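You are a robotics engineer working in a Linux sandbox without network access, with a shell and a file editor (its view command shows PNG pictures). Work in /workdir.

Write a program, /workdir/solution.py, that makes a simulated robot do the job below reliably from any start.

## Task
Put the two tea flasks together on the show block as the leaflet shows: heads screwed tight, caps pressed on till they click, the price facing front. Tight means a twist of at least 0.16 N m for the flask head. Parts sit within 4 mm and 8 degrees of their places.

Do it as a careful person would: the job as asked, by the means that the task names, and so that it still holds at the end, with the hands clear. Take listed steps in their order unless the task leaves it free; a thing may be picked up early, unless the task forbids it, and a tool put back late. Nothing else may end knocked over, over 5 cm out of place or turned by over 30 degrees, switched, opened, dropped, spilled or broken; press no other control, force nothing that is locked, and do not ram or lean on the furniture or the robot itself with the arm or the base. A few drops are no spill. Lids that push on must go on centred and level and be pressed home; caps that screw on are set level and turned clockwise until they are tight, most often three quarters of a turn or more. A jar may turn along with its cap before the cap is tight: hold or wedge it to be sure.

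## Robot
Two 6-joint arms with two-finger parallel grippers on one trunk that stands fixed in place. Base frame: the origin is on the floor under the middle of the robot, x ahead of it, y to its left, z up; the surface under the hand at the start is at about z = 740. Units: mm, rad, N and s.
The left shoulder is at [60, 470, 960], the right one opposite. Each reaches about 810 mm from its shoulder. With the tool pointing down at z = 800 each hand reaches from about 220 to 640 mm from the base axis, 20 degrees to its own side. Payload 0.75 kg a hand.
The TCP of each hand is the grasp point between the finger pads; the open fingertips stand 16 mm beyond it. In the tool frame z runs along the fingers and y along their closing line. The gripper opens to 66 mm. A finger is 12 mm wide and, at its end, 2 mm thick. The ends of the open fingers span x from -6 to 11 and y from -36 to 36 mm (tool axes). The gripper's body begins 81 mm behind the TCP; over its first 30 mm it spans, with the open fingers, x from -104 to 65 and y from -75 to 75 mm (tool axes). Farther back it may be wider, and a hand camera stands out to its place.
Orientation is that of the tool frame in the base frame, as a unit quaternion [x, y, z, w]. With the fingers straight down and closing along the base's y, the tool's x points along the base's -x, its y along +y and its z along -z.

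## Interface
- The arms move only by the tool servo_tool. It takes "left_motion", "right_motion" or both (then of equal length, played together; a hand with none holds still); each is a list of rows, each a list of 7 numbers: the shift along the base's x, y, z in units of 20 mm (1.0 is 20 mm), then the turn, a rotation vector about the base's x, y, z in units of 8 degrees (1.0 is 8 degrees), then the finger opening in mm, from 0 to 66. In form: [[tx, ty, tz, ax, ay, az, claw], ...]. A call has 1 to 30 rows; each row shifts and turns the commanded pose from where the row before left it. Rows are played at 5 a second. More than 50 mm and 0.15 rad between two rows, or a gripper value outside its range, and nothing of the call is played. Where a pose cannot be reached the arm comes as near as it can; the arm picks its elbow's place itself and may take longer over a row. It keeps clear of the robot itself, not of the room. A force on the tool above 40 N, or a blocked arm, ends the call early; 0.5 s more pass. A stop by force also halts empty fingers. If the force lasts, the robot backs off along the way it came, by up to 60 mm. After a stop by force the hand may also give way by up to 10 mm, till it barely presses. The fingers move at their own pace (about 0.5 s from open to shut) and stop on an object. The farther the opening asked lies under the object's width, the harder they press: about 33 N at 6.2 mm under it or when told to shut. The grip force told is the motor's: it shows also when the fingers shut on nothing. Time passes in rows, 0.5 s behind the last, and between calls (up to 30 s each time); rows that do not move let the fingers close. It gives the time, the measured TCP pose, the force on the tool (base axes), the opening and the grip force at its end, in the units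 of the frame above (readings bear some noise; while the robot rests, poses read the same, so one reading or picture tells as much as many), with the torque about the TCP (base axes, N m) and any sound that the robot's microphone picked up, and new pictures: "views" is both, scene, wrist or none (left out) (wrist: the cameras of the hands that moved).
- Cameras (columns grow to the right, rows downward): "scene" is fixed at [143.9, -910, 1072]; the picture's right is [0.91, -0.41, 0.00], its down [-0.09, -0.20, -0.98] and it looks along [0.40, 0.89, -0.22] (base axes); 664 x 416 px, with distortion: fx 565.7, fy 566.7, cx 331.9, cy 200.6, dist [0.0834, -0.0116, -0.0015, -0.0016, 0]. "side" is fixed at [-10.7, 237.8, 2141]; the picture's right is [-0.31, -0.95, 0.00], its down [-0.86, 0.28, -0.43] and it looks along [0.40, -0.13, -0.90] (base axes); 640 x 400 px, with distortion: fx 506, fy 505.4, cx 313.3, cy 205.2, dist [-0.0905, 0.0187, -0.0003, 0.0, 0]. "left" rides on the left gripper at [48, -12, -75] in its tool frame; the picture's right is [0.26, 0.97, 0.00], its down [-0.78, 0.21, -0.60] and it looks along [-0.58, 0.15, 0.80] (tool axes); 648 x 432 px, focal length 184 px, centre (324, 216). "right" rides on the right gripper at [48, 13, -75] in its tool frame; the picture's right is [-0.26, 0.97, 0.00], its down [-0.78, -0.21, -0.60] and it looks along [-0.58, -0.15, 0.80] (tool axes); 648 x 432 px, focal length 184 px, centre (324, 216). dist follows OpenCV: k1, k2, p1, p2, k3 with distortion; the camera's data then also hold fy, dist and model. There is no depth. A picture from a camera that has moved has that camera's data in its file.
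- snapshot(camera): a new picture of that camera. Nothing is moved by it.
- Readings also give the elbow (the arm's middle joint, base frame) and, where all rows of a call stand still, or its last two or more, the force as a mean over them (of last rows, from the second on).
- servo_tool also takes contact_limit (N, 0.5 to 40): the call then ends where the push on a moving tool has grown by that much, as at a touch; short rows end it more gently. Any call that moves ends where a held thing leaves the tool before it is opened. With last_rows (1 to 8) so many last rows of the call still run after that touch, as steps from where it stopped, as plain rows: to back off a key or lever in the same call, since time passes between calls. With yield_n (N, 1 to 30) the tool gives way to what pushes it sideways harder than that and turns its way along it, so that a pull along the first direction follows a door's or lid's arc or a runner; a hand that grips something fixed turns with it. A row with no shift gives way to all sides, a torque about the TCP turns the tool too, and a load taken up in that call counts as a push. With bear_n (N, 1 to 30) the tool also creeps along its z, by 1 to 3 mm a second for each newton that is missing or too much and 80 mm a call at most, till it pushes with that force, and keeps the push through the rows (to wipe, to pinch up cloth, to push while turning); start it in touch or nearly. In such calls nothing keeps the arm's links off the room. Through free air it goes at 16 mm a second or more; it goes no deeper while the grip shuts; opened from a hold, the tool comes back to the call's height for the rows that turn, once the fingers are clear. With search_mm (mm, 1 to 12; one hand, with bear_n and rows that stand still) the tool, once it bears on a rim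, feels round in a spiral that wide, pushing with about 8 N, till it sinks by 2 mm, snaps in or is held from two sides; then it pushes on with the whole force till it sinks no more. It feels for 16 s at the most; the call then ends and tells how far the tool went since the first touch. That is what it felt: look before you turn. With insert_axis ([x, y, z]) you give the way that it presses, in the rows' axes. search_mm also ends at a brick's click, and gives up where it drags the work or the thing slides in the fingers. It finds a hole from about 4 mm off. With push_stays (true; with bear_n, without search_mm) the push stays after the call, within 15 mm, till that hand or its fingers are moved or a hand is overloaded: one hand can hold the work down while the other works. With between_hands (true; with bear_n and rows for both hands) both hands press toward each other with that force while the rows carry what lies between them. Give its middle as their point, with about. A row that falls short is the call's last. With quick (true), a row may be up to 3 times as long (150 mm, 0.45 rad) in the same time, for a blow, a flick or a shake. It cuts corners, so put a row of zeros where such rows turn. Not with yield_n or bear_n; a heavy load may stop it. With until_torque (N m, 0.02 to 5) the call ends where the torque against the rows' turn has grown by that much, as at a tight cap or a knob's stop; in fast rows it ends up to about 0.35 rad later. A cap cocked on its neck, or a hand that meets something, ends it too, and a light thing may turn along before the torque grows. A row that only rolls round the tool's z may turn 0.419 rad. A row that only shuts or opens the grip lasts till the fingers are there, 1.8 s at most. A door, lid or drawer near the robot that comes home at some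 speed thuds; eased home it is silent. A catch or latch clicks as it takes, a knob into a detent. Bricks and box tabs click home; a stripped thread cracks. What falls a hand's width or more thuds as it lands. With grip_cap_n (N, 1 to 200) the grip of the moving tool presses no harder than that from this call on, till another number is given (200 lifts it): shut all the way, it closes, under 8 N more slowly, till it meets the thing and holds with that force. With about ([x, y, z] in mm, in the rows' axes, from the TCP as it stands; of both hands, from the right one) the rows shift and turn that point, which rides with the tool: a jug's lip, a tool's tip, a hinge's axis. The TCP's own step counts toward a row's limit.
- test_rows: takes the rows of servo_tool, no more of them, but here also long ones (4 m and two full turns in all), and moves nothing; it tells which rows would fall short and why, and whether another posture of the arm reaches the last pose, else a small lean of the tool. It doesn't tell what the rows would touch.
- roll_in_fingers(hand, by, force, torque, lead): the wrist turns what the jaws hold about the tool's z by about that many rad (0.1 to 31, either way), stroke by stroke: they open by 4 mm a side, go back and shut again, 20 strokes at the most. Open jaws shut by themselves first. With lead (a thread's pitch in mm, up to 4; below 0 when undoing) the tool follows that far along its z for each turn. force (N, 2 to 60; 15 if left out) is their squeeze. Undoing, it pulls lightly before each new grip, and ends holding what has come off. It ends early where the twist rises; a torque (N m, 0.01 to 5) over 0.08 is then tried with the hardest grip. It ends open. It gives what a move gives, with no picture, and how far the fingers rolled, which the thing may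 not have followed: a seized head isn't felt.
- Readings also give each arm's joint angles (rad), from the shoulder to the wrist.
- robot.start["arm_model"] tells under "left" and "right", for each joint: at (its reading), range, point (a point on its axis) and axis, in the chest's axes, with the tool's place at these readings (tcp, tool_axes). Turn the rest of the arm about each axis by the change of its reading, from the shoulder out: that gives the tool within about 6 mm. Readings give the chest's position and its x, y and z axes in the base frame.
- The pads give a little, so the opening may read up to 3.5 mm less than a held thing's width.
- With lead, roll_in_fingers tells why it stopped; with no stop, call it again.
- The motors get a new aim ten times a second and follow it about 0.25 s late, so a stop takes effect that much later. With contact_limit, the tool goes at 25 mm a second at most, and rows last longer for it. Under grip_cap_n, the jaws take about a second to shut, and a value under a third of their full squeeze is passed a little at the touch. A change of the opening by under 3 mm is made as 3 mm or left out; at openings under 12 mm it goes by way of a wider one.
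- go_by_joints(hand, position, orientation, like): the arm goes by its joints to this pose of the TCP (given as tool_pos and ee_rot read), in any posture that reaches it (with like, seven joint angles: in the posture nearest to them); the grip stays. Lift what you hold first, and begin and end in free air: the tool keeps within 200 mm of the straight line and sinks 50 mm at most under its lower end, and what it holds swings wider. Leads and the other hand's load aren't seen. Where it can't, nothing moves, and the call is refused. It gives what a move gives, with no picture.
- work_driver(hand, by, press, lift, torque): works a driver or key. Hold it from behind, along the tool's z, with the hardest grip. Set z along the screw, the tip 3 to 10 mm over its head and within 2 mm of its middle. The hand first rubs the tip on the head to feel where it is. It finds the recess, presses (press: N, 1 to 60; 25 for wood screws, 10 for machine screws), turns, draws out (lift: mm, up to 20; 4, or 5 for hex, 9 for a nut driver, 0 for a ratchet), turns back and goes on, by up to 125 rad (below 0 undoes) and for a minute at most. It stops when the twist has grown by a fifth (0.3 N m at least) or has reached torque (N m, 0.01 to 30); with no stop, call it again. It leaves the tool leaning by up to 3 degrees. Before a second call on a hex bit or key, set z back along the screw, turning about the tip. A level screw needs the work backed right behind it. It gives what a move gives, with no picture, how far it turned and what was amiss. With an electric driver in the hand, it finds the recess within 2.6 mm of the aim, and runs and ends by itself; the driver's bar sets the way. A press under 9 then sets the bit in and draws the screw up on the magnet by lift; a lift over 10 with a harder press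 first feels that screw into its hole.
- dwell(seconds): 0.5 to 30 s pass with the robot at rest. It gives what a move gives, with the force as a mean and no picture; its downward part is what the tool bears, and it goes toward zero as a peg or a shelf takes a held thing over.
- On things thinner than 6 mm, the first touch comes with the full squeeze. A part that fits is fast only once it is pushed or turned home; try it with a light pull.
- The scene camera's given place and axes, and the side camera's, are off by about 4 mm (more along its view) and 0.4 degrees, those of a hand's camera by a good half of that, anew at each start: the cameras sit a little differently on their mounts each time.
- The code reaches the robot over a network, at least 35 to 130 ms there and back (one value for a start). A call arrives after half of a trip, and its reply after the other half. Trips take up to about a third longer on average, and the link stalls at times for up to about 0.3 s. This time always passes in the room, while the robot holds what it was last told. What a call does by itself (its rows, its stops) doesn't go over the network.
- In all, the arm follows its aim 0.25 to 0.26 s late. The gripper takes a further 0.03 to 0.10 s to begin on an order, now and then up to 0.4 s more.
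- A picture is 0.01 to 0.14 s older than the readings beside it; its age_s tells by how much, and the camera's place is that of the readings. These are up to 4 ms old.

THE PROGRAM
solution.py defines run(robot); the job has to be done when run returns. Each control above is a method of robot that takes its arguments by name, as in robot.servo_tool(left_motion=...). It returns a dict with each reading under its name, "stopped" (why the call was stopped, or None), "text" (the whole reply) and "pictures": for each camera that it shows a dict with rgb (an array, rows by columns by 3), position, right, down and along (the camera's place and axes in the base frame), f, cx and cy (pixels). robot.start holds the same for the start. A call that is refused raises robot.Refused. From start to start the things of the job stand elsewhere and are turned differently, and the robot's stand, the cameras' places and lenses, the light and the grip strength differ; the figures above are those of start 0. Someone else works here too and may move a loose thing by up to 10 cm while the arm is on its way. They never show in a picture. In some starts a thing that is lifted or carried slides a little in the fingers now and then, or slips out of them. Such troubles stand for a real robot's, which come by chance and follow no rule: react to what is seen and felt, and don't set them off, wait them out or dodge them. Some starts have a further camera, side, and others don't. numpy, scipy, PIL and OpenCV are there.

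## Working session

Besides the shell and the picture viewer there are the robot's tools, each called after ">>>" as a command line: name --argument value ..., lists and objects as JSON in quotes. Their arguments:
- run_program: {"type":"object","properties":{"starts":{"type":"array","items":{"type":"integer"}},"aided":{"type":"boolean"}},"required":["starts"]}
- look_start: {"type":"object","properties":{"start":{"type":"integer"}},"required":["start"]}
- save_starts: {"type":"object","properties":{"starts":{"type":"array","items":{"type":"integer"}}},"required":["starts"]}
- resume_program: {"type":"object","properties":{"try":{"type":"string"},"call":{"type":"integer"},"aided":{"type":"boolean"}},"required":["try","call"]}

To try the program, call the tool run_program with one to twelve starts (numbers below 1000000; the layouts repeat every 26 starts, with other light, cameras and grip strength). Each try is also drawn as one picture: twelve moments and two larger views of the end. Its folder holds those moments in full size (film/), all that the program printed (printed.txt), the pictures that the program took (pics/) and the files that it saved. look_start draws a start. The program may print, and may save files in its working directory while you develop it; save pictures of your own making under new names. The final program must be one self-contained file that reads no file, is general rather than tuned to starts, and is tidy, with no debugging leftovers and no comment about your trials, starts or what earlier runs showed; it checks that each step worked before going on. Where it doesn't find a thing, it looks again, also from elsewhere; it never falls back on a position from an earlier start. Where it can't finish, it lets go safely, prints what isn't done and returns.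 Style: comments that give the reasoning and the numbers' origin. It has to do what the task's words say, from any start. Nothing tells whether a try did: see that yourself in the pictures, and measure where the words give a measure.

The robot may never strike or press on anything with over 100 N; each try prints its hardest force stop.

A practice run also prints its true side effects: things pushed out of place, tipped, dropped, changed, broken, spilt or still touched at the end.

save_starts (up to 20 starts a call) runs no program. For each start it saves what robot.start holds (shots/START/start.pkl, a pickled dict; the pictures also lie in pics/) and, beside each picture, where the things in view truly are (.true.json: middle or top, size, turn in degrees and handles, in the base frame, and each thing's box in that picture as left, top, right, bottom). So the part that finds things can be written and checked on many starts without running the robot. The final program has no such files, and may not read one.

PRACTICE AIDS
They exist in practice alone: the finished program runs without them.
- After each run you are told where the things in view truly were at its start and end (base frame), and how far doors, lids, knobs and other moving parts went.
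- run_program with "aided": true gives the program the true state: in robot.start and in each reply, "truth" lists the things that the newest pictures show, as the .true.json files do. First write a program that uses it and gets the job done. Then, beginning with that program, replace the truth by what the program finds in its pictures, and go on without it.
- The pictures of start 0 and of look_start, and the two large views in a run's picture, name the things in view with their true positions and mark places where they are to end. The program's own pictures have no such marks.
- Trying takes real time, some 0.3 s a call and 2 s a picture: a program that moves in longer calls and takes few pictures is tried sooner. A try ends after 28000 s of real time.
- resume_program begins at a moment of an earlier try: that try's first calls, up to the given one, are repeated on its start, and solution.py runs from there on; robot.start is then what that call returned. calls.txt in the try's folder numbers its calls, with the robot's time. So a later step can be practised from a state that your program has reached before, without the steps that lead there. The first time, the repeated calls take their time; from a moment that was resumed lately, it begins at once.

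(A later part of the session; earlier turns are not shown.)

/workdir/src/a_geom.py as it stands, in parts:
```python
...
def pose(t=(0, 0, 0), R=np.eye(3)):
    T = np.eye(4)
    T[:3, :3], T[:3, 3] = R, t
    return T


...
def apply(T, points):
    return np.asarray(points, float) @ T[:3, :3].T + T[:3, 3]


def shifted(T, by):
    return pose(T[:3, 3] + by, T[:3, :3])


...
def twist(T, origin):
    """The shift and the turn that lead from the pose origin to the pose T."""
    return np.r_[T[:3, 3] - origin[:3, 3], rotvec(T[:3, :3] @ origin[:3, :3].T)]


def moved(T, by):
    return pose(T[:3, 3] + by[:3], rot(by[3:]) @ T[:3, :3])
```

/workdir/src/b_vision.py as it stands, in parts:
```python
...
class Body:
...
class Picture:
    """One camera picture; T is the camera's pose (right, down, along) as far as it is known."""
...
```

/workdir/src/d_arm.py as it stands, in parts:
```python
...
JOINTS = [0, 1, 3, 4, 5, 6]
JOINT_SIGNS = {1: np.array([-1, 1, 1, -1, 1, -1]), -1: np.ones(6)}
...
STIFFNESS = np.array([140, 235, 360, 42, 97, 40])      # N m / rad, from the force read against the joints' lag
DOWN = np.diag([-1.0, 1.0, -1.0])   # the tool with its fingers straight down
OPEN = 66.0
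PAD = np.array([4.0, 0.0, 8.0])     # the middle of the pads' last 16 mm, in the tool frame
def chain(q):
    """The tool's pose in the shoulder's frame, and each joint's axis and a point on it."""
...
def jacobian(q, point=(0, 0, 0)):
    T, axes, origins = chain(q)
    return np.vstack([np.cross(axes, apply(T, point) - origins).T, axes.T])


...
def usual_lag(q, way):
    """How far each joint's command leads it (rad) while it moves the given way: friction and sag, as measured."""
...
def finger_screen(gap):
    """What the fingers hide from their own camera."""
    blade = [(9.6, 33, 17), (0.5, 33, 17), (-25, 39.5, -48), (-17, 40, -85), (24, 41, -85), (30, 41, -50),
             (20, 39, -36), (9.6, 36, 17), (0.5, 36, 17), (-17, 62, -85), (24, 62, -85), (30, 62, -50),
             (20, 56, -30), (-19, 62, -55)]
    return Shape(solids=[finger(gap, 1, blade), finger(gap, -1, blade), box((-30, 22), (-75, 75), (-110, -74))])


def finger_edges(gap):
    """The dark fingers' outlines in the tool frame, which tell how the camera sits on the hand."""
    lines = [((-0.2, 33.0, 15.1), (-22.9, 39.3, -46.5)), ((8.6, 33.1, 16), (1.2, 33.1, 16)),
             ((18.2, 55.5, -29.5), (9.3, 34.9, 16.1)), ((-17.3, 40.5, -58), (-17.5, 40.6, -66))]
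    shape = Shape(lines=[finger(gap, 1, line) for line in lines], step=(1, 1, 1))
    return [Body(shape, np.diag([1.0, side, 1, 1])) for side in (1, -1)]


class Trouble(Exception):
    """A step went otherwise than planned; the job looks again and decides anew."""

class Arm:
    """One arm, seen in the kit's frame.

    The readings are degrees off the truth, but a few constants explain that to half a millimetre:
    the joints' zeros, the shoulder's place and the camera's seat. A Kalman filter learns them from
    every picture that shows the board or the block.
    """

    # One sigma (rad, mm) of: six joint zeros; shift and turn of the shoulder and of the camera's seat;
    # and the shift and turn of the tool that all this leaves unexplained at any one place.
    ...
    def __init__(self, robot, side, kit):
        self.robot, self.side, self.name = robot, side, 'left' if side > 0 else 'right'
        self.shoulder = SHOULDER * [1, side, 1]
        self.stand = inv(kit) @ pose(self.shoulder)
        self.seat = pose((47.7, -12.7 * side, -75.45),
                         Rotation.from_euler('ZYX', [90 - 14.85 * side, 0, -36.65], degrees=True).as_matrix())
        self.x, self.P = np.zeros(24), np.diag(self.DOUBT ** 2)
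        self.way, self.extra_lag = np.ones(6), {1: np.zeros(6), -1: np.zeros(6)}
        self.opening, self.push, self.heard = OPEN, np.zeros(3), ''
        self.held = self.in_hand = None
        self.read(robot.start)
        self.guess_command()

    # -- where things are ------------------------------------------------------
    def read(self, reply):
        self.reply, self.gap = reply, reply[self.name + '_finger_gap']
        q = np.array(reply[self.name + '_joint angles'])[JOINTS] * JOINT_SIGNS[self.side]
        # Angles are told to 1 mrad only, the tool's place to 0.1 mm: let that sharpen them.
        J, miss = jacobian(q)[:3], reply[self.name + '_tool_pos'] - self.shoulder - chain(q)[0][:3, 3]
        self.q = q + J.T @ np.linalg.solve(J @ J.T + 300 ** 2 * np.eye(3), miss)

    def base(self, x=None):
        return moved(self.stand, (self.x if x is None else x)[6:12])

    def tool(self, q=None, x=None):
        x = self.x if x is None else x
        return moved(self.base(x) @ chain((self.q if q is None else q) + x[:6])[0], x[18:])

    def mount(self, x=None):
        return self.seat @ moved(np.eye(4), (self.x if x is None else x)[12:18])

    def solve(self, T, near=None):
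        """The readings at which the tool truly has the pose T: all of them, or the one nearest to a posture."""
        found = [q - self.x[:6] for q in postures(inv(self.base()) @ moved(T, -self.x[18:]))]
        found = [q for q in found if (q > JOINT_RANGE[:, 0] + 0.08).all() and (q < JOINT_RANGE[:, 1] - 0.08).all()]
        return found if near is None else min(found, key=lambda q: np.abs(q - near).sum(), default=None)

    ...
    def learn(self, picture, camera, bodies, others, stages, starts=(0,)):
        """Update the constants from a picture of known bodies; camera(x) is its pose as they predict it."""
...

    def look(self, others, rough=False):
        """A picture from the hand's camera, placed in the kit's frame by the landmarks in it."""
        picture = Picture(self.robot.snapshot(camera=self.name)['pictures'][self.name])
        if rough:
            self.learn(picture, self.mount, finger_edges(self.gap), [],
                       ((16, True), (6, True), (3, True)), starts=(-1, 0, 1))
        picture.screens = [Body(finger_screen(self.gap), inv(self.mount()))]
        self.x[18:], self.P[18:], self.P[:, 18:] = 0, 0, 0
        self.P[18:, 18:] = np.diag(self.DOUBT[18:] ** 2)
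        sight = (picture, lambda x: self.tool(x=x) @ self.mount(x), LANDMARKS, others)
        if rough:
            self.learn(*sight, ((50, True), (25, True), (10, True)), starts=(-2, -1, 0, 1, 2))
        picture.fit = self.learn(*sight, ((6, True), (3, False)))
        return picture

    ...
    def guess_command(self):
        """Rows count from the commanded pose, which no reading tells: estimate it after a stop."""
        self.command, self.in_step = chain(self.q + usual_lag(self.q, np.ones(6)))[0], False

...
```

```bash
cd /workdir; ls runs/017_start0 runs/016_start0 | head -40; for r in 015 016 017; do echo == $r; cut -c1-230 runs/${r}_start0/printed.txt | tail -n 22; done
```

```text
runs/016_start0:
calls.txt
film
film.png
log.pkl
printed.txt
solution.py

runs/017_start0:
calls.txt
ck286.pkl
ck301.pkl
ck306.pkl
film
film.png
fits
log.pkl
pics
printed.txt
solution.py
== 015
[262 426s] stroke 0.0 pos [-0.2 -0.2 -0.7] turn [-0.  -0.1  0.1] [23.3 16.5 -1.2] [-14.  20.   4.] [-17. -14.  -4.] boot(-2,-2 z760-786 y8 t0) flas(-2,-2 z764-894 y-5 t0) carr(-10,-8 z876-882 y-142 t0) head(-2,-2 z884-921 y-66 t0)
[263 427s] stroke 0.1 pos [-0.4 -1.7 -1.9] turn [-0.1  0.2  0. ] [ 5.7  3.4 -4.9] [8. 1. 4.] [-17. -13.  -1.] boot(-2,-2 z760-786 y8 t0) flas(-2,-2 z764-894 y-5 t0) carr(-10,-8 z876-882 y-142 t0) head(-2,-2 z884-921 y-66 t0) 
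[264 429s] stroke 0.2 pos [ 0.4 -1.  -0.5] turn [ 0.3 -0.1 -0.1] [16.5 12.  -3.5] [ 21. -21.  -1.] [-13. -13.   0.] boot(-2,-2 z760-786 y8 t0) flas(-2,-2 z764-894 y-5 t0) carr(-10,-8 z876-882 y-142 t0) head(-2,-2 z884-921 y-66 t0)
[265 431s] stroke 0.3 pos [-0.6 -1.  -2. ] turn [-0.   0.1  0.2] [ 0.  -1.3 -5.6] [ 25. -18.   5.] [-15. -11.  -1.] boot(-2,-2 z760-786 y8 t0) flas(-2,-2 z764-894 y-5 t0) carr(-10,-8 z876-882 y-142 t0) head(-2,-2 z884-921 y-66 t0)
[266 432s] stroke 0.4 pos [ 1.2  0.1 -0.3] turn [ 0.3 -0.2 -0. ] [-9.7 -9.5  0.8] [ 22. -16.   5.] [-12.  -9.   0.] boot(-2,-2 z760-786 y8 t0) flas(-2,-2 z764-894 y-5 t0) carr(-10,-8 z876-882 y-142 t0) head(-2,-2 z884-921 y-66 t0)
[267 434s] stroke 0.5 pos [ 1.2 -0.9 -1.4] turn [-0.  -0.2  0. ] [-13.2 -13.6  -1. ] [ 24. -17.   4.] [-16.  -9.   0.] boot(-2,-2 z760-786 y8 t0) flas(-2,-2 z764-894 y-5 t0) carr(-10,-8 z876-882 y-142 t0) head(-2,-2 z884-921 y-66 
[268 435s] stroke 0.6 pos [ 2.4 -2.6 -0.9] turn [-0.2 -0.3  0.3] [-19.6 -19.3  -0.9] [ 42. -18.  42.] [-38.  -1. -31.] boot(-2,-2 z760-786 y8 t0) flas(-2,-2 z764-894 y-5 t0) carr(-10,-8 z876-882 y-142 t0) head(-2,-2 z884-921 y-66 
[269 437s] stroke 0.7 pos [ 4.  -4.3  0.2] turn [-0.8 -0.6  0.7] [-3.5 -6.8  3.6] [ 8. 17. 46.] [-67.  30. -61.] boot(-1,-2 z760-786 y8 t0) flas(-1,-1 z764-894 y-4 t0) carr(-9,-7 z875-883 y-142 t0) head(-0,0 z883-921 y-66 t0) 
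[270 439s] stroke 0.8 pos [ 4.4 -5.8  1. ] turn [-1.3 -0.7  1.1] [-15.1 -18.2   1.8] [ 52.  -6. 104.] [-123.   52.  -97.] boot(1,1 z760-787 y7 t1) flas(2,2 z764-895 y-5 t1) carr(-5,-5 z875-884 y-142 t1) head(4,1 z883-922 y-66 t1) 
[271 440s] stroke 0.9 pos [ 4.7 -6.6  1.3] turn [-1.8 -0.5  1.8] [-22.7 -27.9  -0.4] [ 96. -70. 158.] [-156.   88. -134.] boot(5,7 z760-786 y8 t0) flas(6,5 z763-897 y-4 t3) carr(-1,-5 z874-885 y-142 t3) head(8,1 z883-923 y-66 t3) 
[278 450s]   settle 5 [-1.  0. -1.] [-0.1  0.4 -0. ]
[280 453s] gripped pos [0.8 0.3 1. ] turn [ 0.1 -0.4  0.2] [-8.3 -6.6  1.4] [-10. -23.  -3.] [-5. -1.  4.] boot(2,6 z760-786 y8 t0) flas(2,5 z764-894 y-3 t0) carr(-6,-1 z875-882 y-141 t0) head(2,5 z883-921 y-65 t0) 
[281 455s] stroke 1.0 pos [-0.9 -0.5  0.7] turn [ 0.1 -0.2  0.5] [22.3 15.   1.2] [-11.  23.  24.] [  4.  25. -14.] boot(2,5 z760-786 y8 t0) flas(1,5 z764-894 y-4 t0) carr(-7,-2 z875-882 y-141 t0) head(1,4 z883-921 y-70 t0) 
[282 456s] stroke 1.1 pos [-1.2  0.   0.6] turn [-0.2 -0.1  1. ] [22.2 14.9  1. ] [-8. 28. 28.] [  2.  30. -22.] boot(2,5 z760-786 y8 t0) flas(1,5 z764-894 y-4 t0) carr(-7,-2 z875-882 y-141 t0) head(1,5 z883-921 y-74 t0) 
[283 458s] stroke 1.2 pos [-1.5  0.9  0.7] turn [-0.3 -0.1  1.1] [17.5 14.1  0.7] [-10.  31.  32.] [  3.  20. -32.] boot(2,5 z760-786 y8 t0) flas(1,5 z764-894 y-4 t0) carr(-7,-2 z875-882 y-138 t0) head(1,5 z883-920 y-79 t0) 
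[284 460s] stroke 1.3 pos [-2.8  0.7  0.9] turn [-0.3 -0.4  0.8] [19.3 16.8  0.6] [-12.  28.  29.] [  6.  20. -28.] boot(2,5 z760-786 y7 t0) flas(1,5 z764-894 y-4 t0) carr(-8,-2 z875-883 y-138 t0) head(-0,4 z883-921 y-84 t0) 
[285 461s] stroke 1.4 pos [-3.   2.9  0.8] turn [-0.8 -0.   1.6] [-15.4 -12.    0.6] [21. -1. 59.] [-11.  20. -47.] boot(2,6 z760-786 y6 t0) flas(1,6 z764-894 y-6 t0) carr(-8,0 z875-883 y-140 t0) head(1,6 z883-921 y-88 t0) 
[286 463s] stroke 1.5 pos [-3.8  3.8  0.9] turn [-0.9 -0.2  1.8] [-20.3 -17.2   0.4] [26. 12. 65.] [-17.  11. -54.] boot(2,6 z760-786 y2 t0) flas(1,6 z764-895 y-11 t1) carr(-9,1 z875-883 y-145 t1) head(-0,7 z883-921 y-93 t1) 
[287 464s] stroke 1.6 pos [-2.5  2.9  1.2] turn [-0.7 -0.2  2.4] [-7.2 -7.9  3.9] [ 87.  55. 156.] [-113.   12. -162.] boot(2,5 z760-786 y0 t0) flas(2,5 z764-895 y-15 t0) carr(-8,0 z876-883 y-150 t0) head(2,5 z884-921 y-97 t1) 
[288 466s] stroke 1.7 pos [-1.5  2.2  3.2] turn [-0.8 -0.3  3. ] [-19.1 -22.5   1. ] [193.  56. 263.] [-209.  -26. -249.] boot(2,4 z760-786 y0 t0) flas(2,4 z765-896 y-18 t1) carr(-7,0 z877-885 y-152 t1) head(3,5 z885-923 y-100 t1)
[289 468s] stroke 1.8 pos [-0.3  1.6  4.4] turn [-1.  -0.8  3.2] [-19.3 -25.2  -0.1] [225. -33. 289.] [-273.   23. -270.] boot(1,6 z760-787 y1 t1) flas(4,6 z765-898 y-18 t3) carr(-4,0 z876-887 y-153 t3) head(7,4 z884-925 y-100 t3)
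[290 469s] stroke 1.9 pos [1.9 1.7 6.2] turn [-2.1 -1.1  4.2] [-15.2 -19.9  -0.2] [ 228. -116.  334.] [-295.  128. -311.] boot(1,11 z760-787 y2 t1) flas(6,8 z764-900 y-18 t6) carr(-0,0 z874-890 y-152 t6) head(12,3 z882-926 y-100 t
== 016
Traceback (most recent call last):
  File "<string>", line 80, in run
  File "solution.py", line 9, in run
    arm.grip(66); arm.glide(shifted(arm.tool(),50*EZ))
                  ~~~~~~~~~^^^^^^^^^^^^^^^^^^^^^^^^^^^
  File "/workdir/src/d_arm.py", line 264, in glide
    raise Trouble(f'the {self.name} arm cannot go straight there')
<run_path>.Trouble: the right arm cannot go straight there
== 017
[301 493s] checkpoint
[302 494s] 36 [ 0.6 -0.9 39. ] [3.9 1.6 5.9] [-21.  26.  -4.] boot(-2,-2 z760-786 y-36 t0) flas(-1,-1 z764-894 y-110 t0) carr(-5,9 z876-882 y112 t0) head(-1,-1 z883-921 y175 t0) cap(-2,-3 z924-943 y-61 t1) 
[303 496s] 32 [ 0.   0.3 34.1] [-3.  -2.5  1.9] [  6. -23.   1.] boot(-2,-2 z760-786 y-36 t0) flas(-1,-1 z764-894 y-110 t0) carr(-5,9 z876-882 y112 t0) head(-1,-1 z883-921 y175 t0) cap(-3,-2 z919-938 y-60 t1) 
[304 498s] 28 [ 0.2  0.4 31.5] [3.2 3.1 5.5] [-21.  27.   0.] boot(-2,-2 z760-786 y-36 t0) flas(-1,-1 z764-894 y-110 t0) carr(-5,9 z876-882 y112 t0) head(-1,-1 z883-921 y175 t0) cap(-3,-2 z916-935 y-60 t2) 
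[305 499s] 24 [ 0.6  0.4 28.2] [3.2 3.8 4.9] [-25.  25.   1.] boot(-2,-2 z760-786 y-36 t0) flas(-1,-1 z764-894 y-110 t0) carr(-5,8 z875-882 y112 t0) head(-2,-1 z883-921 y175 t0) cap(-2,-1 z913-932 y-60 t2) 
[306 499s]  held 0.71 132 [ 0.1  0.2 -0.2 -0.1 -0.   0.2] gap 32.8 est-true [0.1 1.6 0. ] tilt 0.6/1 yaw -0/-60.0 z [912.0, 932.0]
[306 499s] checkpoint
[307 500s] N3 [-0.2  0.2 24.4] [-10.8  -8.3   5.7] [18. -7. -1.] boot(-2,-2 z760-786 y-36 t0) flas(-2,-1 z764-894 y-110 t0) carr(-5,8 z875-882 y112 t0) head(-2,-2 z883-921 y175 t0) cap(-3,-2 z909-928 y-60 t1) 
[308 501s] N6 [-0.1  0.5 24.1] [-5.3 -5.3 12.7] [-3. 18. -4.] boot(-2,-2 z760-786 y-36 t0) flas(-2,-1 z764-894 y-110 t0) carr(-5,8 z875-882 y112 t0) head(-2,-2 z883-920 y175 t0) cap(-2,-2 z909-928 y-60 t1) 
[309 502s] N9 [-1.8 -1.  24. ] [11.2  9.6 12.3] [ 25. -24.  -3.] boot(-2,-2 z760-786 y-36 t0) flas(-2,-2 z763-894 y-110 t1) carr(-6,7 z875-883 y112 t1) head(-3,-3 z883-921 y175 t1) cap(-4,-3 z909-928 y-60 t0) 
[310 503s] N12 [-1.7 -0.6 23.6] [-11.9 -11.7  22.6] [28.  0. -7.] boot(-2,-2 z760-786 y-36 t0) flas(-3,-2 z763-894 y-110 t1) carr(-7,8 z875-882 y112 t1) head(-3,-2 z883-921 y175 t1) cap(-4,-3 z909-928 y-60 t1) 
[311 504s] N15 [-1.6 -0.7 21.7] [-8.9 -9.2 27.1] [ 46. -26.  -5.] boot(-2,-2 z760-786 y-37 t0) flas(-3,-2 z763-894 y-111 t0) carr(-6,7 z875-882 y112 t0) head(-3,-3 z883-920 y175 t0) cap(-4,-3 z909-927 y-61 t0) 
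[312 505s] N18 [-2.3 -1.  21.4] [12.6 11.5 27.8] [ 49. -49.   0.] boot(-3,-2 z760-786 y-37 t0) flas(-3,-3 z763-894 y-111 t1) carr(-7,7 z875-882 y112 t1) head(-4,-3 z883-920 y175 t1) cap(-4,-3 z909-927 y-61 t0) 
   ! 313 servo_tool stopped in row 2 (right hand): the force on the tool passed its limit at 40 N (the readings are from after the stop); the commanded pose is now the measured one [('stops so far', '1, the hardest at 40 N'), ('st
Traceback (most recent call last):
  File "<string>", line 80, in run
  File "solution.py", line 28, in run
    arm.play([arm.solve(aim(24),arm.q)]*2,(0,0,-N),free=False); rep(f'N{N}')
    ~~~~~~~~^^^^^^^^^^^^^^^^^^^^^^^^^^^^^^^^^^^^^^^^^^^^^^^^^^
  File "/workdir/src/d_arm.py", line 243, in play
    raise Trouble(f'the {self.name} arm stopped: {cut_short}')
<run_path>.Trouble: the right arm stopped: stopped in row 2 (right hand): the force on the tool passed its limit at 40 N (the readings are from after the stop); the commanded pose is now the measured one
```

```bash
cd /workdir; cat runs/014_start0/solution.py runs/015_start0/solution.py; echo; cut -c1-200 runs/014_start0/printed.txt | tail -n 28; cat runs/018_start0/solution.py
```

```text
exec(open('/workdir/tmp/harness.py').read())
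def arc(arm,T,about,angle,q=None,step=4*DEG):
    q=arm.q if q is None else q; path=[]
    for s in eased(abs(angle)/step):
        q=arm.solve(turned(T,s*angle*EZ,about),q); path.append(q)
    return path
@guarded
def run(robot):
    job=restore(Hands,robot,'/workdir/runs/013_start0/ck251.pkl')
    arm=job.arms[-1]; P=lambda k:job.parts[k,-1]
    F=lambda:(np.array(arm.reply['right_contact_force']),np.array(arm.reply['right_torque'])*100)
    flask=P(FLASK); head=P(HEAD)
    for e in arm.extra_lag.values(): e[:]=0
    aim=lambda h: shifted(flask.T,h*EZ)@inv(arm.in_hand)
    def rep(tag,T):
        say(tag,'pos',apply(arm.tool(),PAD)-apply(T,PAD),'turn',twist(arm.tool(),T)[3:]/DEG,*F(),stack(-1), arm.heard,[(t['centre'],t['yaw']) for t in SPY.truth if t['name']=='show block'])
    T=aim(120); c=flask.T[:3,3]
    az=heading(T[:3,2]); mid=heading(c-arm.base()[:3,3])
    A=turned(T,(mid+30*DEG-az)*EZ,c); B=turned(A,-60*DEG*EZ,c); T=A
    for k,N in enumerate((10,15,20,25)):
        push=(0,0,-N)
        arm.play([arm.solve(T,arm.q)]*5,push,free=False); rep(f'press {N}',T)
        for j in range(3):
            m=-20*DEG
            arm.play(arc(arm,T,c,m,step=6*DEG),push,free=False); T=turned(T,m*EZ,c); rep(f'stroke {N}.{j}',T)
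        arm.play([arm.solve(T,arm.q)]*4,free=False); rep('unpress',T); arm.grip(66); arm.held=None
        arm.play(arc(arm,T,c,60*DEG,step=8*DEG)); T=A
        arm.settle(T,tries=4); rep('back',T)
        arm.grip(0,30,rows=3); checkpoint(job)
exec(open('/workdir/tmp/harness.py').read())
def arc(arm,T,about,angle,q=None,step=4*DEG):
    q=arm.q if q is None else q; path=[]
    for s in eased(abs(angle)/step):
        q=arm.solve(turned(T,s*angle*EZ,about),q); path.append(q)
    return path
@guarded
def run(robot):
    job=restore(Hands,robot,'/workdir/runs/013_start0/ck251.pkl')
    arm=job.arms[-1]; P=lambda k:job.parts[k,-1]; L=job.arms[1]
    F=lambda:(np.array(arm.reply['right_contact_force']),np.array(arm.reply['right_torque'])*100,np.array(arm.reply['left_torque'])*100)
    flask=P(FLASK); head=P(HEAD)
    for e in arm.extra_lag.values(): e[:]=0
    aim=lambda h: shifted(flask.T,h*EZ)@inv(arm.in_hand)
    def rep(tag,T):
        say(tag,'pos',apply(arm.tool(),PAD)-apply(T,PAD),'turn',twist(arm.tool(),T)[3:]/DEG,*F(),stack(-1), arm.heard)
    T=aim(120); c=flask.T[:3,3]
    az=heading(T[:3,2]); mid=heading(c-arm.base()[:3,3])
    A=turned(T,(mid+30*DEG-az)*EZ,c); T=A
    G=pose(c+(-1.5,-1.5,0))@grasp(FLASK,-45*DEG,75*DEG,65); H=shifted(G,-60*G[:3,2])
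    job.travel(L,min(L.solve(H),key=strain)); job.look(L); L.glide(G); L.settle(G); rep('left there',T); checkpoint(job)
    # dry stroke
    arm.grip(66)
    for rnd in range(2):
        arm.play(arc(arm,T,c,-10*DEG,step=3*DEG)); T=turned(T,-10*DEG*EZ,c)
        if rnd: arm.settle(T); arm.grip(0,33,rows=3); L.grip(0,33,rows=3); rep('gripped',T)
        for j in range(10):
            m=-5*DEG
            arm.play(arc(arm,T,c,m,step=2*DEG),free=False); T=turned(T,m*EZ,c); rep(f'stroke {rnd}.{j}',T)
        if not rnd: arm.play(arc(arm,T,c,60*DEG,step=8*DEG)); T=A

[252 408s] press 10 pos [ 0.1 -1.   1.6] turn [-0.3 -0.6  0.4] [12.8  8.5 15.8] [26. 25.  1.] boot(-2,-2 z760-786 y8 t0) flas(-2,-2 z764-894 y-4 t0) carr(-10,-9 z875-882 y-141 t0) head(-2,-2 z883-920 
[253 410s] stroke 10.0 pos [ 1.8 -2.9  1.7] turn [-0.5 -0.5  0.9] [16.1 11.5 17.7] [-21.  39.  15.] boot(-1,-3 z760-786 y2 t0) flas(-0,-4 z763-894 y-21 t0) carr(-11,-8 z875-882 y-158 t0) head(-1,-4 z8
[254 412s] stroke 10.1 pos [ 1.9 -0.4  1.2] turn [-0.2 -0.2  0.4] [-13.  -13.6  20.1] [31. -6. 24.] boot(-2,-2 z760-786 y-10 t0) flas(-1,-2 z763-894 y-38 t0) carr(-11,-3 z875-882 y-175 t0) head(-1,-2 
[255 414s] stroke 10.2 pos [ 1.3 -0.9  1.1] turn [0.  0.1 0.8] [-15.1 -18.2  19.7] [32. -8. 33.] boot(-2,-2 z760-786 y-12 t0) flas(-2,-1 z763-894 y-57 t0) carr(-12,1 z875-882 y166 t0) head(-2,-2 z883-
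[256 415s] unpress pos [ 1.5 -0.2  1.5] turn [-0.1 -0.3  0. ] [1.  0.7 5.3] [-18.  35. -12.] boot(-2,-2 z760-786 y-12 t0) flas(-1,-1 z764-894 y-58 t0) carr(-11,2 z875-882 y165 t0) head(-1,-1 z883-920 
[262 424s]   settle 4 [ 0.1  0.9 -0.7] [0.1 0.  0.1]
[262 424s] back pos [-0.1 -0.9  0.7] turn [-0.1 -0.  -0.1] [-23.3 -14.9  -2.2] [ 15. -11.  -2.] boot(-2,-2 z760-786 y-12 t0) flas(-1,-1 z764-894 y-58 t0) carr(-12,2 z876-882 y165 t0) head(-1,-1 z884-9
[263 425s] checkpoint
[264 426s] press 15 pos [ 1.3 -0.3 -0.1] turn [-0.4 -0.5 -0.2] [11.1  7.8 35.3] [ 18. 102.  11.] boot(-2,-2 z760-786 y-12 t0) flas(-1,-1 z763-894 y-58 t0) carr(-11,2 z875-882 y165 t0) head(-1,0 z883-9
[265 428s] stroke 15.0 pos [-1.6 -4.2 -0.1] turn [-1.1 -0.2  0.7] [15.6  9.6 23.9] [30. 13. 16.] boot(-2,-3 z760-786 y-18 t0) flas(-3,-4 z763-894 y-71 t0) carr(-13,1 z875-882 y152 t0) head(-3,-4 z883-
[266 430s] stroke 15.1 pos [-0.5 -2.3 -0.3] turn [-0.5  0.2  0.7] [-19.4 -19.9  26.2] [ 37. -22.  21.] boot(-2,-2 z760-786 y-35 t0) flas(-3,-3 z763-894 y-90 t0) carr(-10,5 z875-882 y133 t0) head(-2,-3
[267 432s] stroke 15.2 pos [-1.  -2.1 -0.3] turn [-0.1  0.6  0.5] [-18.  -22.   26.4] [ 40. -25.  37.] boot(-3,-2 z760-786 y-36 t0) flas(-3,-3 z763-894 y-110 t0) carr(-7,7 z875-882 y113 t0) head(-3,-3
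[268 433s] unpress pos [ 0.4 -0.   0.3] turn [-0.2 -0.2  0.1] [-20.5 -22.4  -1. ] [ 8. 15. 16.] boot(-2,-2 z760-786 y-36 t0) flas(-1,-1 z764-894 y-110 t0) carr(-5,9 z875-883 y113 t0) head(-1,0 z883-92
[270 438s]   settle 0 [ 0.2 -0.3  0.4] [-0.2  0.2  0.1]
[270 438s] back pos [-0.2  0.3 -0.4] turn [ 0.2 -0.2 -0.1] [-22.9 -14.8  -1.5] [  6. -31. -11.] boot(-2,-2 z760-786 y-36 t0) flas(-1,-1 z764-894 y-110 t0) carr(-5,9 z876-882 y112 t0) head(-1,-1 z883-9
[271 439s] checkpoint
   ! 272 servo_tool stopped in row 5 (right hand): the force on the tool passed its limit at 40 N (the readings are from after the stop); the commanded pose is now the measured one [('stops so far', '
Traceback (most recent call last):
  File "<string>", line 80, in run
  File "solution.py", line 22, in run
    arm.play([arm.solve(T,arm.q)]*5,push,free=False); rep(f'press {N}',T)
    ~~~~~~~~^^^^^^^^^^^^^^^^^^^^^^^^^^^^^^^^^^^^^^^^
  File "/workdir/src/d_arm.py", line 243, in play
    raise Trouble(f'the {self.name} arm stopped: {cut_short}')
<run_path>.Trouble: the right arm stopped: stopped in row 5 (right hand): the force on the tool passed its limit at 40 N (the readings are from after the stop); the commanded pose is now the measured 
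exec(open('/workdir/tmp/harness.py').read())
@guarded
def run(robot):
    job=restore(Hands,robot,'/workdir/runs/017_start0/ck306.pkl')
    arm=job.arms[-1]; P=lambda k:job.parts[k,-1]
    F=lambda:(np.array(arm.reply['right_contact_force']),np.array(arm.reply['right_torque'])*100)
    flask=P(FLASK); head=P(HEAD); cap=P(CAP)
    for e in arm.extra_lag.values(): e[:]=0
    aim=lambda h: pose(apply(head.T,h*EZ))@inv(arm.in_hand)
    def rep(tag): say(tag,apply(arm.tool(),tip)-head.T[:3,3],*F(),stack(-1),arm.heard)
    tip=arm.in_hand[:3,3]
    arm.grip(0,33,rows=2)
    for N in (4,8,12):
        arm.play([arm.solve(aim(24),arm.q)]*2,(0,0,-N),free=False); rep(f'N{N}')
    arm.play([arm.solve(aim(24),arm.q)]*4,free=False); rep('relax')
    arm.glide(aim(32)); rep('pull')
    arm.glide(aim(23),step=3); rep('down')
    job.release(arm); job.check_lying(arm,cap,job.look(arm)); rep('end')
    arm.grip(0,33,rows=2); tip=np.array([5,0,16.]); checkpoint(job)
    R=arm.tool()[:3,:3]; top=apply(cap.T,18*EZ)
    at=lambda h:pose(top+h*EZ-R@tip,R)
    arm.glide(at(8)); arm.settle(at(5),tip); rep('above'); job.look(arm); arm.glide(at(-1),step=2,free=False); rep('touch'); checkpoint(job)
    for N in (4,8,12,15,18,21,24,27,30):
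        arm.play([arm.solve(at(0),arm.q)]*2,(0,0,-N),free=False); rep(f'N{N}')
```

```bash
cd /workdir; python3 - <<'E'
import re
s=open('src/d_arm.py').read()
head=s[:s.index("    def look(self, others, rough=False):")]
head=head.replace("""        self.way, self.extra_lag = np.ones(6), {1: np.zeros(6), -1: np.zeros(6)}
        self.opening, self.push, self.heard = OPEN, np.zeros(3), ''
        self.held = self.in_hand = None
        self.read(robot.start)
        self.guess_command()
""","""        self.way, self.extra_lag = np.ones(6), {1: np.zeros(6), -1: np.zeros(6)}
        self.opening, self.heard = OPEN, ''
        self.held = self.in_hand = self.board = None
        self.read(robot.start)
        self.commanded(self.q)
""").replace("""        self.reply, self.gap = reply, reply[self.name + '_finger_gap']
""","""        self.reply, self.gap = reply, reply[self.name + '_finger_gap']
        self.heard += reply.get('heard', '')
""")
tail='''    def locate(self, picture, landmarks, others, rough=False):
        """Place a picture from the hand's camera in the kit's frame by the landmarks in it."""
        self.x[18:], self.P[18:], self.P[:, 18:] = 0, 0, 0
        self.P[18:, 18:] = np.diag(self.DOUBT[18:] ** 2)
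        sight = (picture, lambda x: self.tool(picture.q, x) @ self.mount(x), landmarks, others)
        if rough:
            self.learn(*sight, ((50, True), (25, True), (10, True)), starts=(-2, -1, 0, 1, 2))
        picture.fit = self.learn(*sight, ((6, True), (3, False)))

    def snapshot(self, rough=False):
        reply = self.call('snapshot', camera=self.name)
        picture = Picture(reply['pictures'][self.name])
        if rough:
            self.learn(picture, self.mount, finger_edges(self.gap), [],
                       ((16, True), (6, True), (3, True)), starts=(-1, 0, 1))
        picture.q, picture.screens = self.q, [Body(finger_screen(self.gap), inv(self.mount()))]
        return picture

    # -- motion ----------------------------------------------------------------

    def call(self, control, **arguments):
        try:
            reply = getattr(self.robot, control)(**arguments)
        except self.robot.Refused as refusal:
            raise Trouble(f'{control} was refused: {refusal}')
        if self.name + '_joint angles' in reply:
            self.read(reply)
        return reply

    def commanded(self, q):
        """Rows count from the commanded pose, which no reading tells, so it is kept track of."""
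        self.order, self.command, self.push = q, chain(q)[0], np.zeros(3)

    def jump(self, q):
        """Go by joints through free air; that sets the commanded pose exactly."""
        before, target, like = self.q, chain(q)[0], np.zeros(7)
        like[JOINTS] = q * JOINT_SIGNS[self.side]
        self.call('go_by_joints', hand=self.name, position=(target[:3, 3] + self.shoulder).tolist(),
                  orientation=Rotation.from_matrix(target[:3, :3]).as_quat().tolist(), like=like.tolist())
        self.commanded(q)
        self.way = np.where(self.q >= before, 1.0, -1.0)

    def play(self, path, push=(0, 0, 0), free=True):
        """Lead the joints through the postures, a row each, while the pads come to push with the given force.

        The joints are springs with friction, so each is commanded ahead by its lag, and by the
        deflection that the push takes. In free air, what they still miss corrects the lags.
        """
        aim, moving, rows = self.q, np.zeros(6, bool), []
        pushes = np.linspace(self.push, push, len(path) + 1)[1:]
        waist = self.order[0] - aim[0]
        for k, (q, self.push) in enumerate(zip(path, pushes)):
            # A joint with next to nothing to do keeps its command, and so stays put in its friction.
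            goes = (np.abs(q - aim) > 0.0005) | moving & ((q - aim) * self.way > 0)
            self.way, aim, moving = np.where(goes, np.sign(q - aim), self.way), np.where(goes, q, aim), moving | goes
            lag = usual_lag(aim, self.way) + np.where(self.way > 0, self.extra_lag[1], self.extra_lag[-1])
            if moving[0]:                       # the waist is hardly damped: a sudden lead would make it coast
                lag[0] = waist = waist + (lag[0] - waist) / min(3, len(path) - k)
            self.order = np.where(moving, aim + lag, self.order)
            load = jacobian(aim + self.x[:6], PAD)[:3].T @ self.push / 1000
            target = chain(self.order + load / STIFFNESS)[0]
            step = twist(target, self.command)
            n = int(max(np.linalg.norm(step[:3]) / 48, np.linalg.norm(step[3:]) / 0.145)) + 1
            rows += [np.r_[step[:3] / 20 / n, step[3:] / (8 * DEG) / n, self.opening].tolist()] * n
            self.command = target
        for k in range(0, len(rows), 30):
            self.servo(rows[k:k + 30])
        if free:
            miss = np.where(moving, aim - self.q, 0).clip(-0.02, 0.02) * LAG_LEARNING
            for way, extra in self.extra_lag.items():
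                extra[:] = (extra + miss * np.where(self.way == way, 1, 0.3)).clip(-0.03, 0.03)

    def servo(self, rows, **options):
        reply = self.call('servo_tool', **{self.name + '_motion': rows}, **options)
        cut_short = reply['stopped'] or next((key for key in reply if 'out of reach' in key), None)
        if cut_short:
            self.commanded(self.q)              # after a stop the command is the measured pose
            raise Stopped(f'the {self.name} arm stopped: {cut_short}')

    def grip(self, opening, force=None):
        """Work the fingers while the arm's command stays as it is; a gentle grip takes a second to shut."""
        self.opening = float(np.clip(opening, 0, OPEN))
        row = [0] * 6 + [self.opening]
        self.servo([row]) if force is None else self.servo([row] * 3, grip_cap_n=force)

    def follow(self, poses, q=None):
        """Postures through the poses, going on from the posture q; None where the arm cannot follow."""
        q, path = self.q if q is None else q, []
        for T in poses:
            before, q = q, self.solve(T, q)
            if q is None or np.abs(q - before).max() > 0.5:
                return None
            path.append(q)
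        return path

    def line(self, T, step=8.0, q=None):
        """Postures along the straight way to T, slow at both ends."""
        origin = self.tool(q)
        way = twist(T, origin)
        shares = eased(max(np.linalg.norm(way[:3]), 150 * np.linalg.norm(way[3:])) / step)
        return self.follow([moved(origin, share * way) for share in shares], q)

    def glide(self, T, step=8.0, **options):
        self.play(self.sure(self.line(T, step)), **options)

    def sure(self, path):
        if path is None:
            raise Trouble(f'the {self.name} arm cannot go that way')
        return path

    def near(self, T, point, within, q=None):
        """Whether the given point of the tool is where the pose T has it; height and tilt matter least."""
        miss = apply(T, point) - apply(self.tool(q), point)
        turn = np.linalg.norm(twist(T, self.tool(q))[3:])
        return np.hypot(*miss[:2]) < within and abs(miss[2]) < 1.5 + within and turn < (0.7 + within) * DEG

    def settle(self, T, point=PAD, within=0.5):
        """Correct the pose. The wrist has little friction, so it takes up small misses alone; the
        big joints stop true only after a run-up, so for a larger miss the hand comes down anew."""
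        weights = np.array([1, 1, 0.15, 35, 35, 35])
        for _ in range(7):
            if self.near(T, point, within):
                return
            miss = np.r_[apply(T, point) - apply(self.tool(), point), twist(T, self.tool())[3:]]
            J = np.kron(np.eye(2), self.base()[:3, :3]) @ jacobian(self.q + self.x[:6], point)[:, 3:]
            J = J * weights[:, None]
            nudge = np.r_[0, 0, 0, np.linalg.solve(J.T @ J + 4 * np.eye(3), J.T @ (miss * weights))]
            if self.near(T, point, 0.8 * within, self.q + nudge):
                self.play([self.q + share * nudge for share in (0.5, 0.9, 1)], free=False)
            else:
                rise = self.sure(self.line(shifted(T, 8 * EZ), 3))
                self.play(rise + self.sure(self.line(T, 3, rise[-1])))


def eased(rows):
    """Shares of a way that takes this many rows at full speed; the slow end keeps the joints from coasting."""
    n = int(np.ceil(1.5 * rows)) + 1
    t = np.arange(1, n + 1) / n
    return t * t * (3 - 2 * t)


def swing(q0, q1, step=40.0):
    """Postures along the straight way in joint space."""
    longest = max(np.linalg.norm(jacobian(q) @ (q1 - q0) * np.repeat([1, 300], 3)) for q in (q0, (q0 + q1) / 2, q1))
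    return [q0 + share * (q1 - q0) for share in eased(max(longest, 150 * np.abs(q1 - q0).max()) / step)]
'''
head=head.replace('''class Arm:
''','''class Stopped(Trouble):
    """A move was cut short."""


class Arm:
''').replace("DOWN = np.diag","LAG_LEARNING = np.array([0.3, 0.7, 0.7, 0, 0.5, 0])    # the share of a miss that is put down to the lag\nDOWN = np.diag")
open('src/d_arm.py','w').write(head+tail)
E
python3 - <<'E'
import pickle
L=pickle.load(open('/workdir/runs/018_start0/log.pkl','rb'))
for n,name,k,r in L:
    if name=='snapshot': print(r.keys()); break
import glob
for f in glob.glob('/workdir/runs/*/log.pkl'):
    try: L=pickle.load(open(f,'rb'))
    except Exception as e: continue
    for n,name,k,r in L:
        for a in r:
            if 'reach' in a or 'short' in a: print(f,n,a,r[a],r['stopped'])
E
```

```text
dict_keys(['stopped', 'text', 'taken', 'truth'])Traceback (most recent call last):
  File "<stdin>", line 9, in <module>
ValueError: too many values to unpack (expected 4)
```

```bash
cd /workdir; grep -h -i -o "   ! .*" runs/*/printed.txt runs/*/dev.txt 2>/dev/null | sed 's/[0-9.]\+/N/g' | sort | uniq -c | sort -rn | cut -c1-420 | head -12; python3 - <<'E'
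import pickle
L=pickle.load(open('/workdir/runs/018_start0/log.pkl','rb'))
print(L[3][3]['text'])
E
```

```text
      3    ! N servo_tool stopped in row N (right hand): the force on the tool passed its limit at N N (the readings are from after the stop); the commanded pose is now the measured one [('stops so far', 'N, the hardest at N N'), ('stopped in row N (right hand)', 'the force on the tool passed its limit at N N (the readings are from after the stop); the commanded pose is now the measured one')]
      1    ! N snapshot None [('taken', '')]
      1    ! N servo_tool None [('heard', 'snap')]
time_s: 503.3
left_tool_pos: [374.9, 342.5, 955.5]
left_ee_rot: [0.16, 0.985, 0.018, 0.059]
left_contact_force: [-0.1, 0.0, 0.6]
left_torque: [-0.03, 0.01, -0.02]
left_finger_gap: 66.1
left_grip_force: 0.0
left_joint angles: [0.422, -0.066, 0.0, 2.011, -0.073, 1.096, 0.131]
left_elbow: [96.0, 454.1, 1263.0]
right_tool_pos: [576.5, -47.8, 927.2]
right_ee_rot: [-0.373, 0.821, 0.11, 0.418]
right_contact_force: [3.3, 1.4, 16.3]
right_torque: [0.4, -0.23, -0.05]
right_finger_gap: 32.5
right_grip_force: 31.7
right_joint angles: [0.686, 0.661, 0.0, 1.276, -0.007, 0.311, -0.162]
right_elbow: [239.0, -323.1, 1160.0]
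right joints allow a turn about the tool's z of: [3.142, -2.793]
chest position: [-0.3, -0.0, 960.1]
chest axes: [[1.0, 0.0, 0.0003], [0.0, 1.0, -0.0001], [-0.0003, 0.0001, 1.0]]
```

```bash
cd /workdir; grep -r -i -h "out of reach\|fell short\|falls short" runs/*/calls.txt runs/*/printed.txt 2>/dev/null | cut -c1-400 | head -5; python3 - <<'E'
import pickle,glob
seen=set()
for f in glob.glob('/workdir/runs/*/*.pkl'):
    if 'survey' in f or '/ck' in f: continue
    try: L=pickle.load(open(f,'rb'))
    except Exception as e: continue
    def walk(o):
        if isinstance(o,dict):
            if 'text' in o and isinstance(o['text'],str):
                for l in o['text'].splitlines():
                    if ('reach' in l or 'short' in l) and l[:25] not in seen: seen.add(l[:25]);print(f,l[:400],o.get('stopped'))
            else:
                for v in o.values(): walk(v)
        elif isinstance(o,(list,tuple)):
            for v in o: walk(v)
    walk(L)
E
```

```text
/workdir/runs/007_start3/log.pkl left hand out of reach, approached as far as the arm can: row 7 (row 7: the arm can't take that pose from this posture; short by 2.0 mm and 0.105 rad) None
/workdir/runs/007_start3/log.pkl right hand out of reach, approached as far as the arm can: row 7 (row 7: joint 4, 6 at its end (1 is at the shoulder); short by 2.0 mm and 0.07 rad) None
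```

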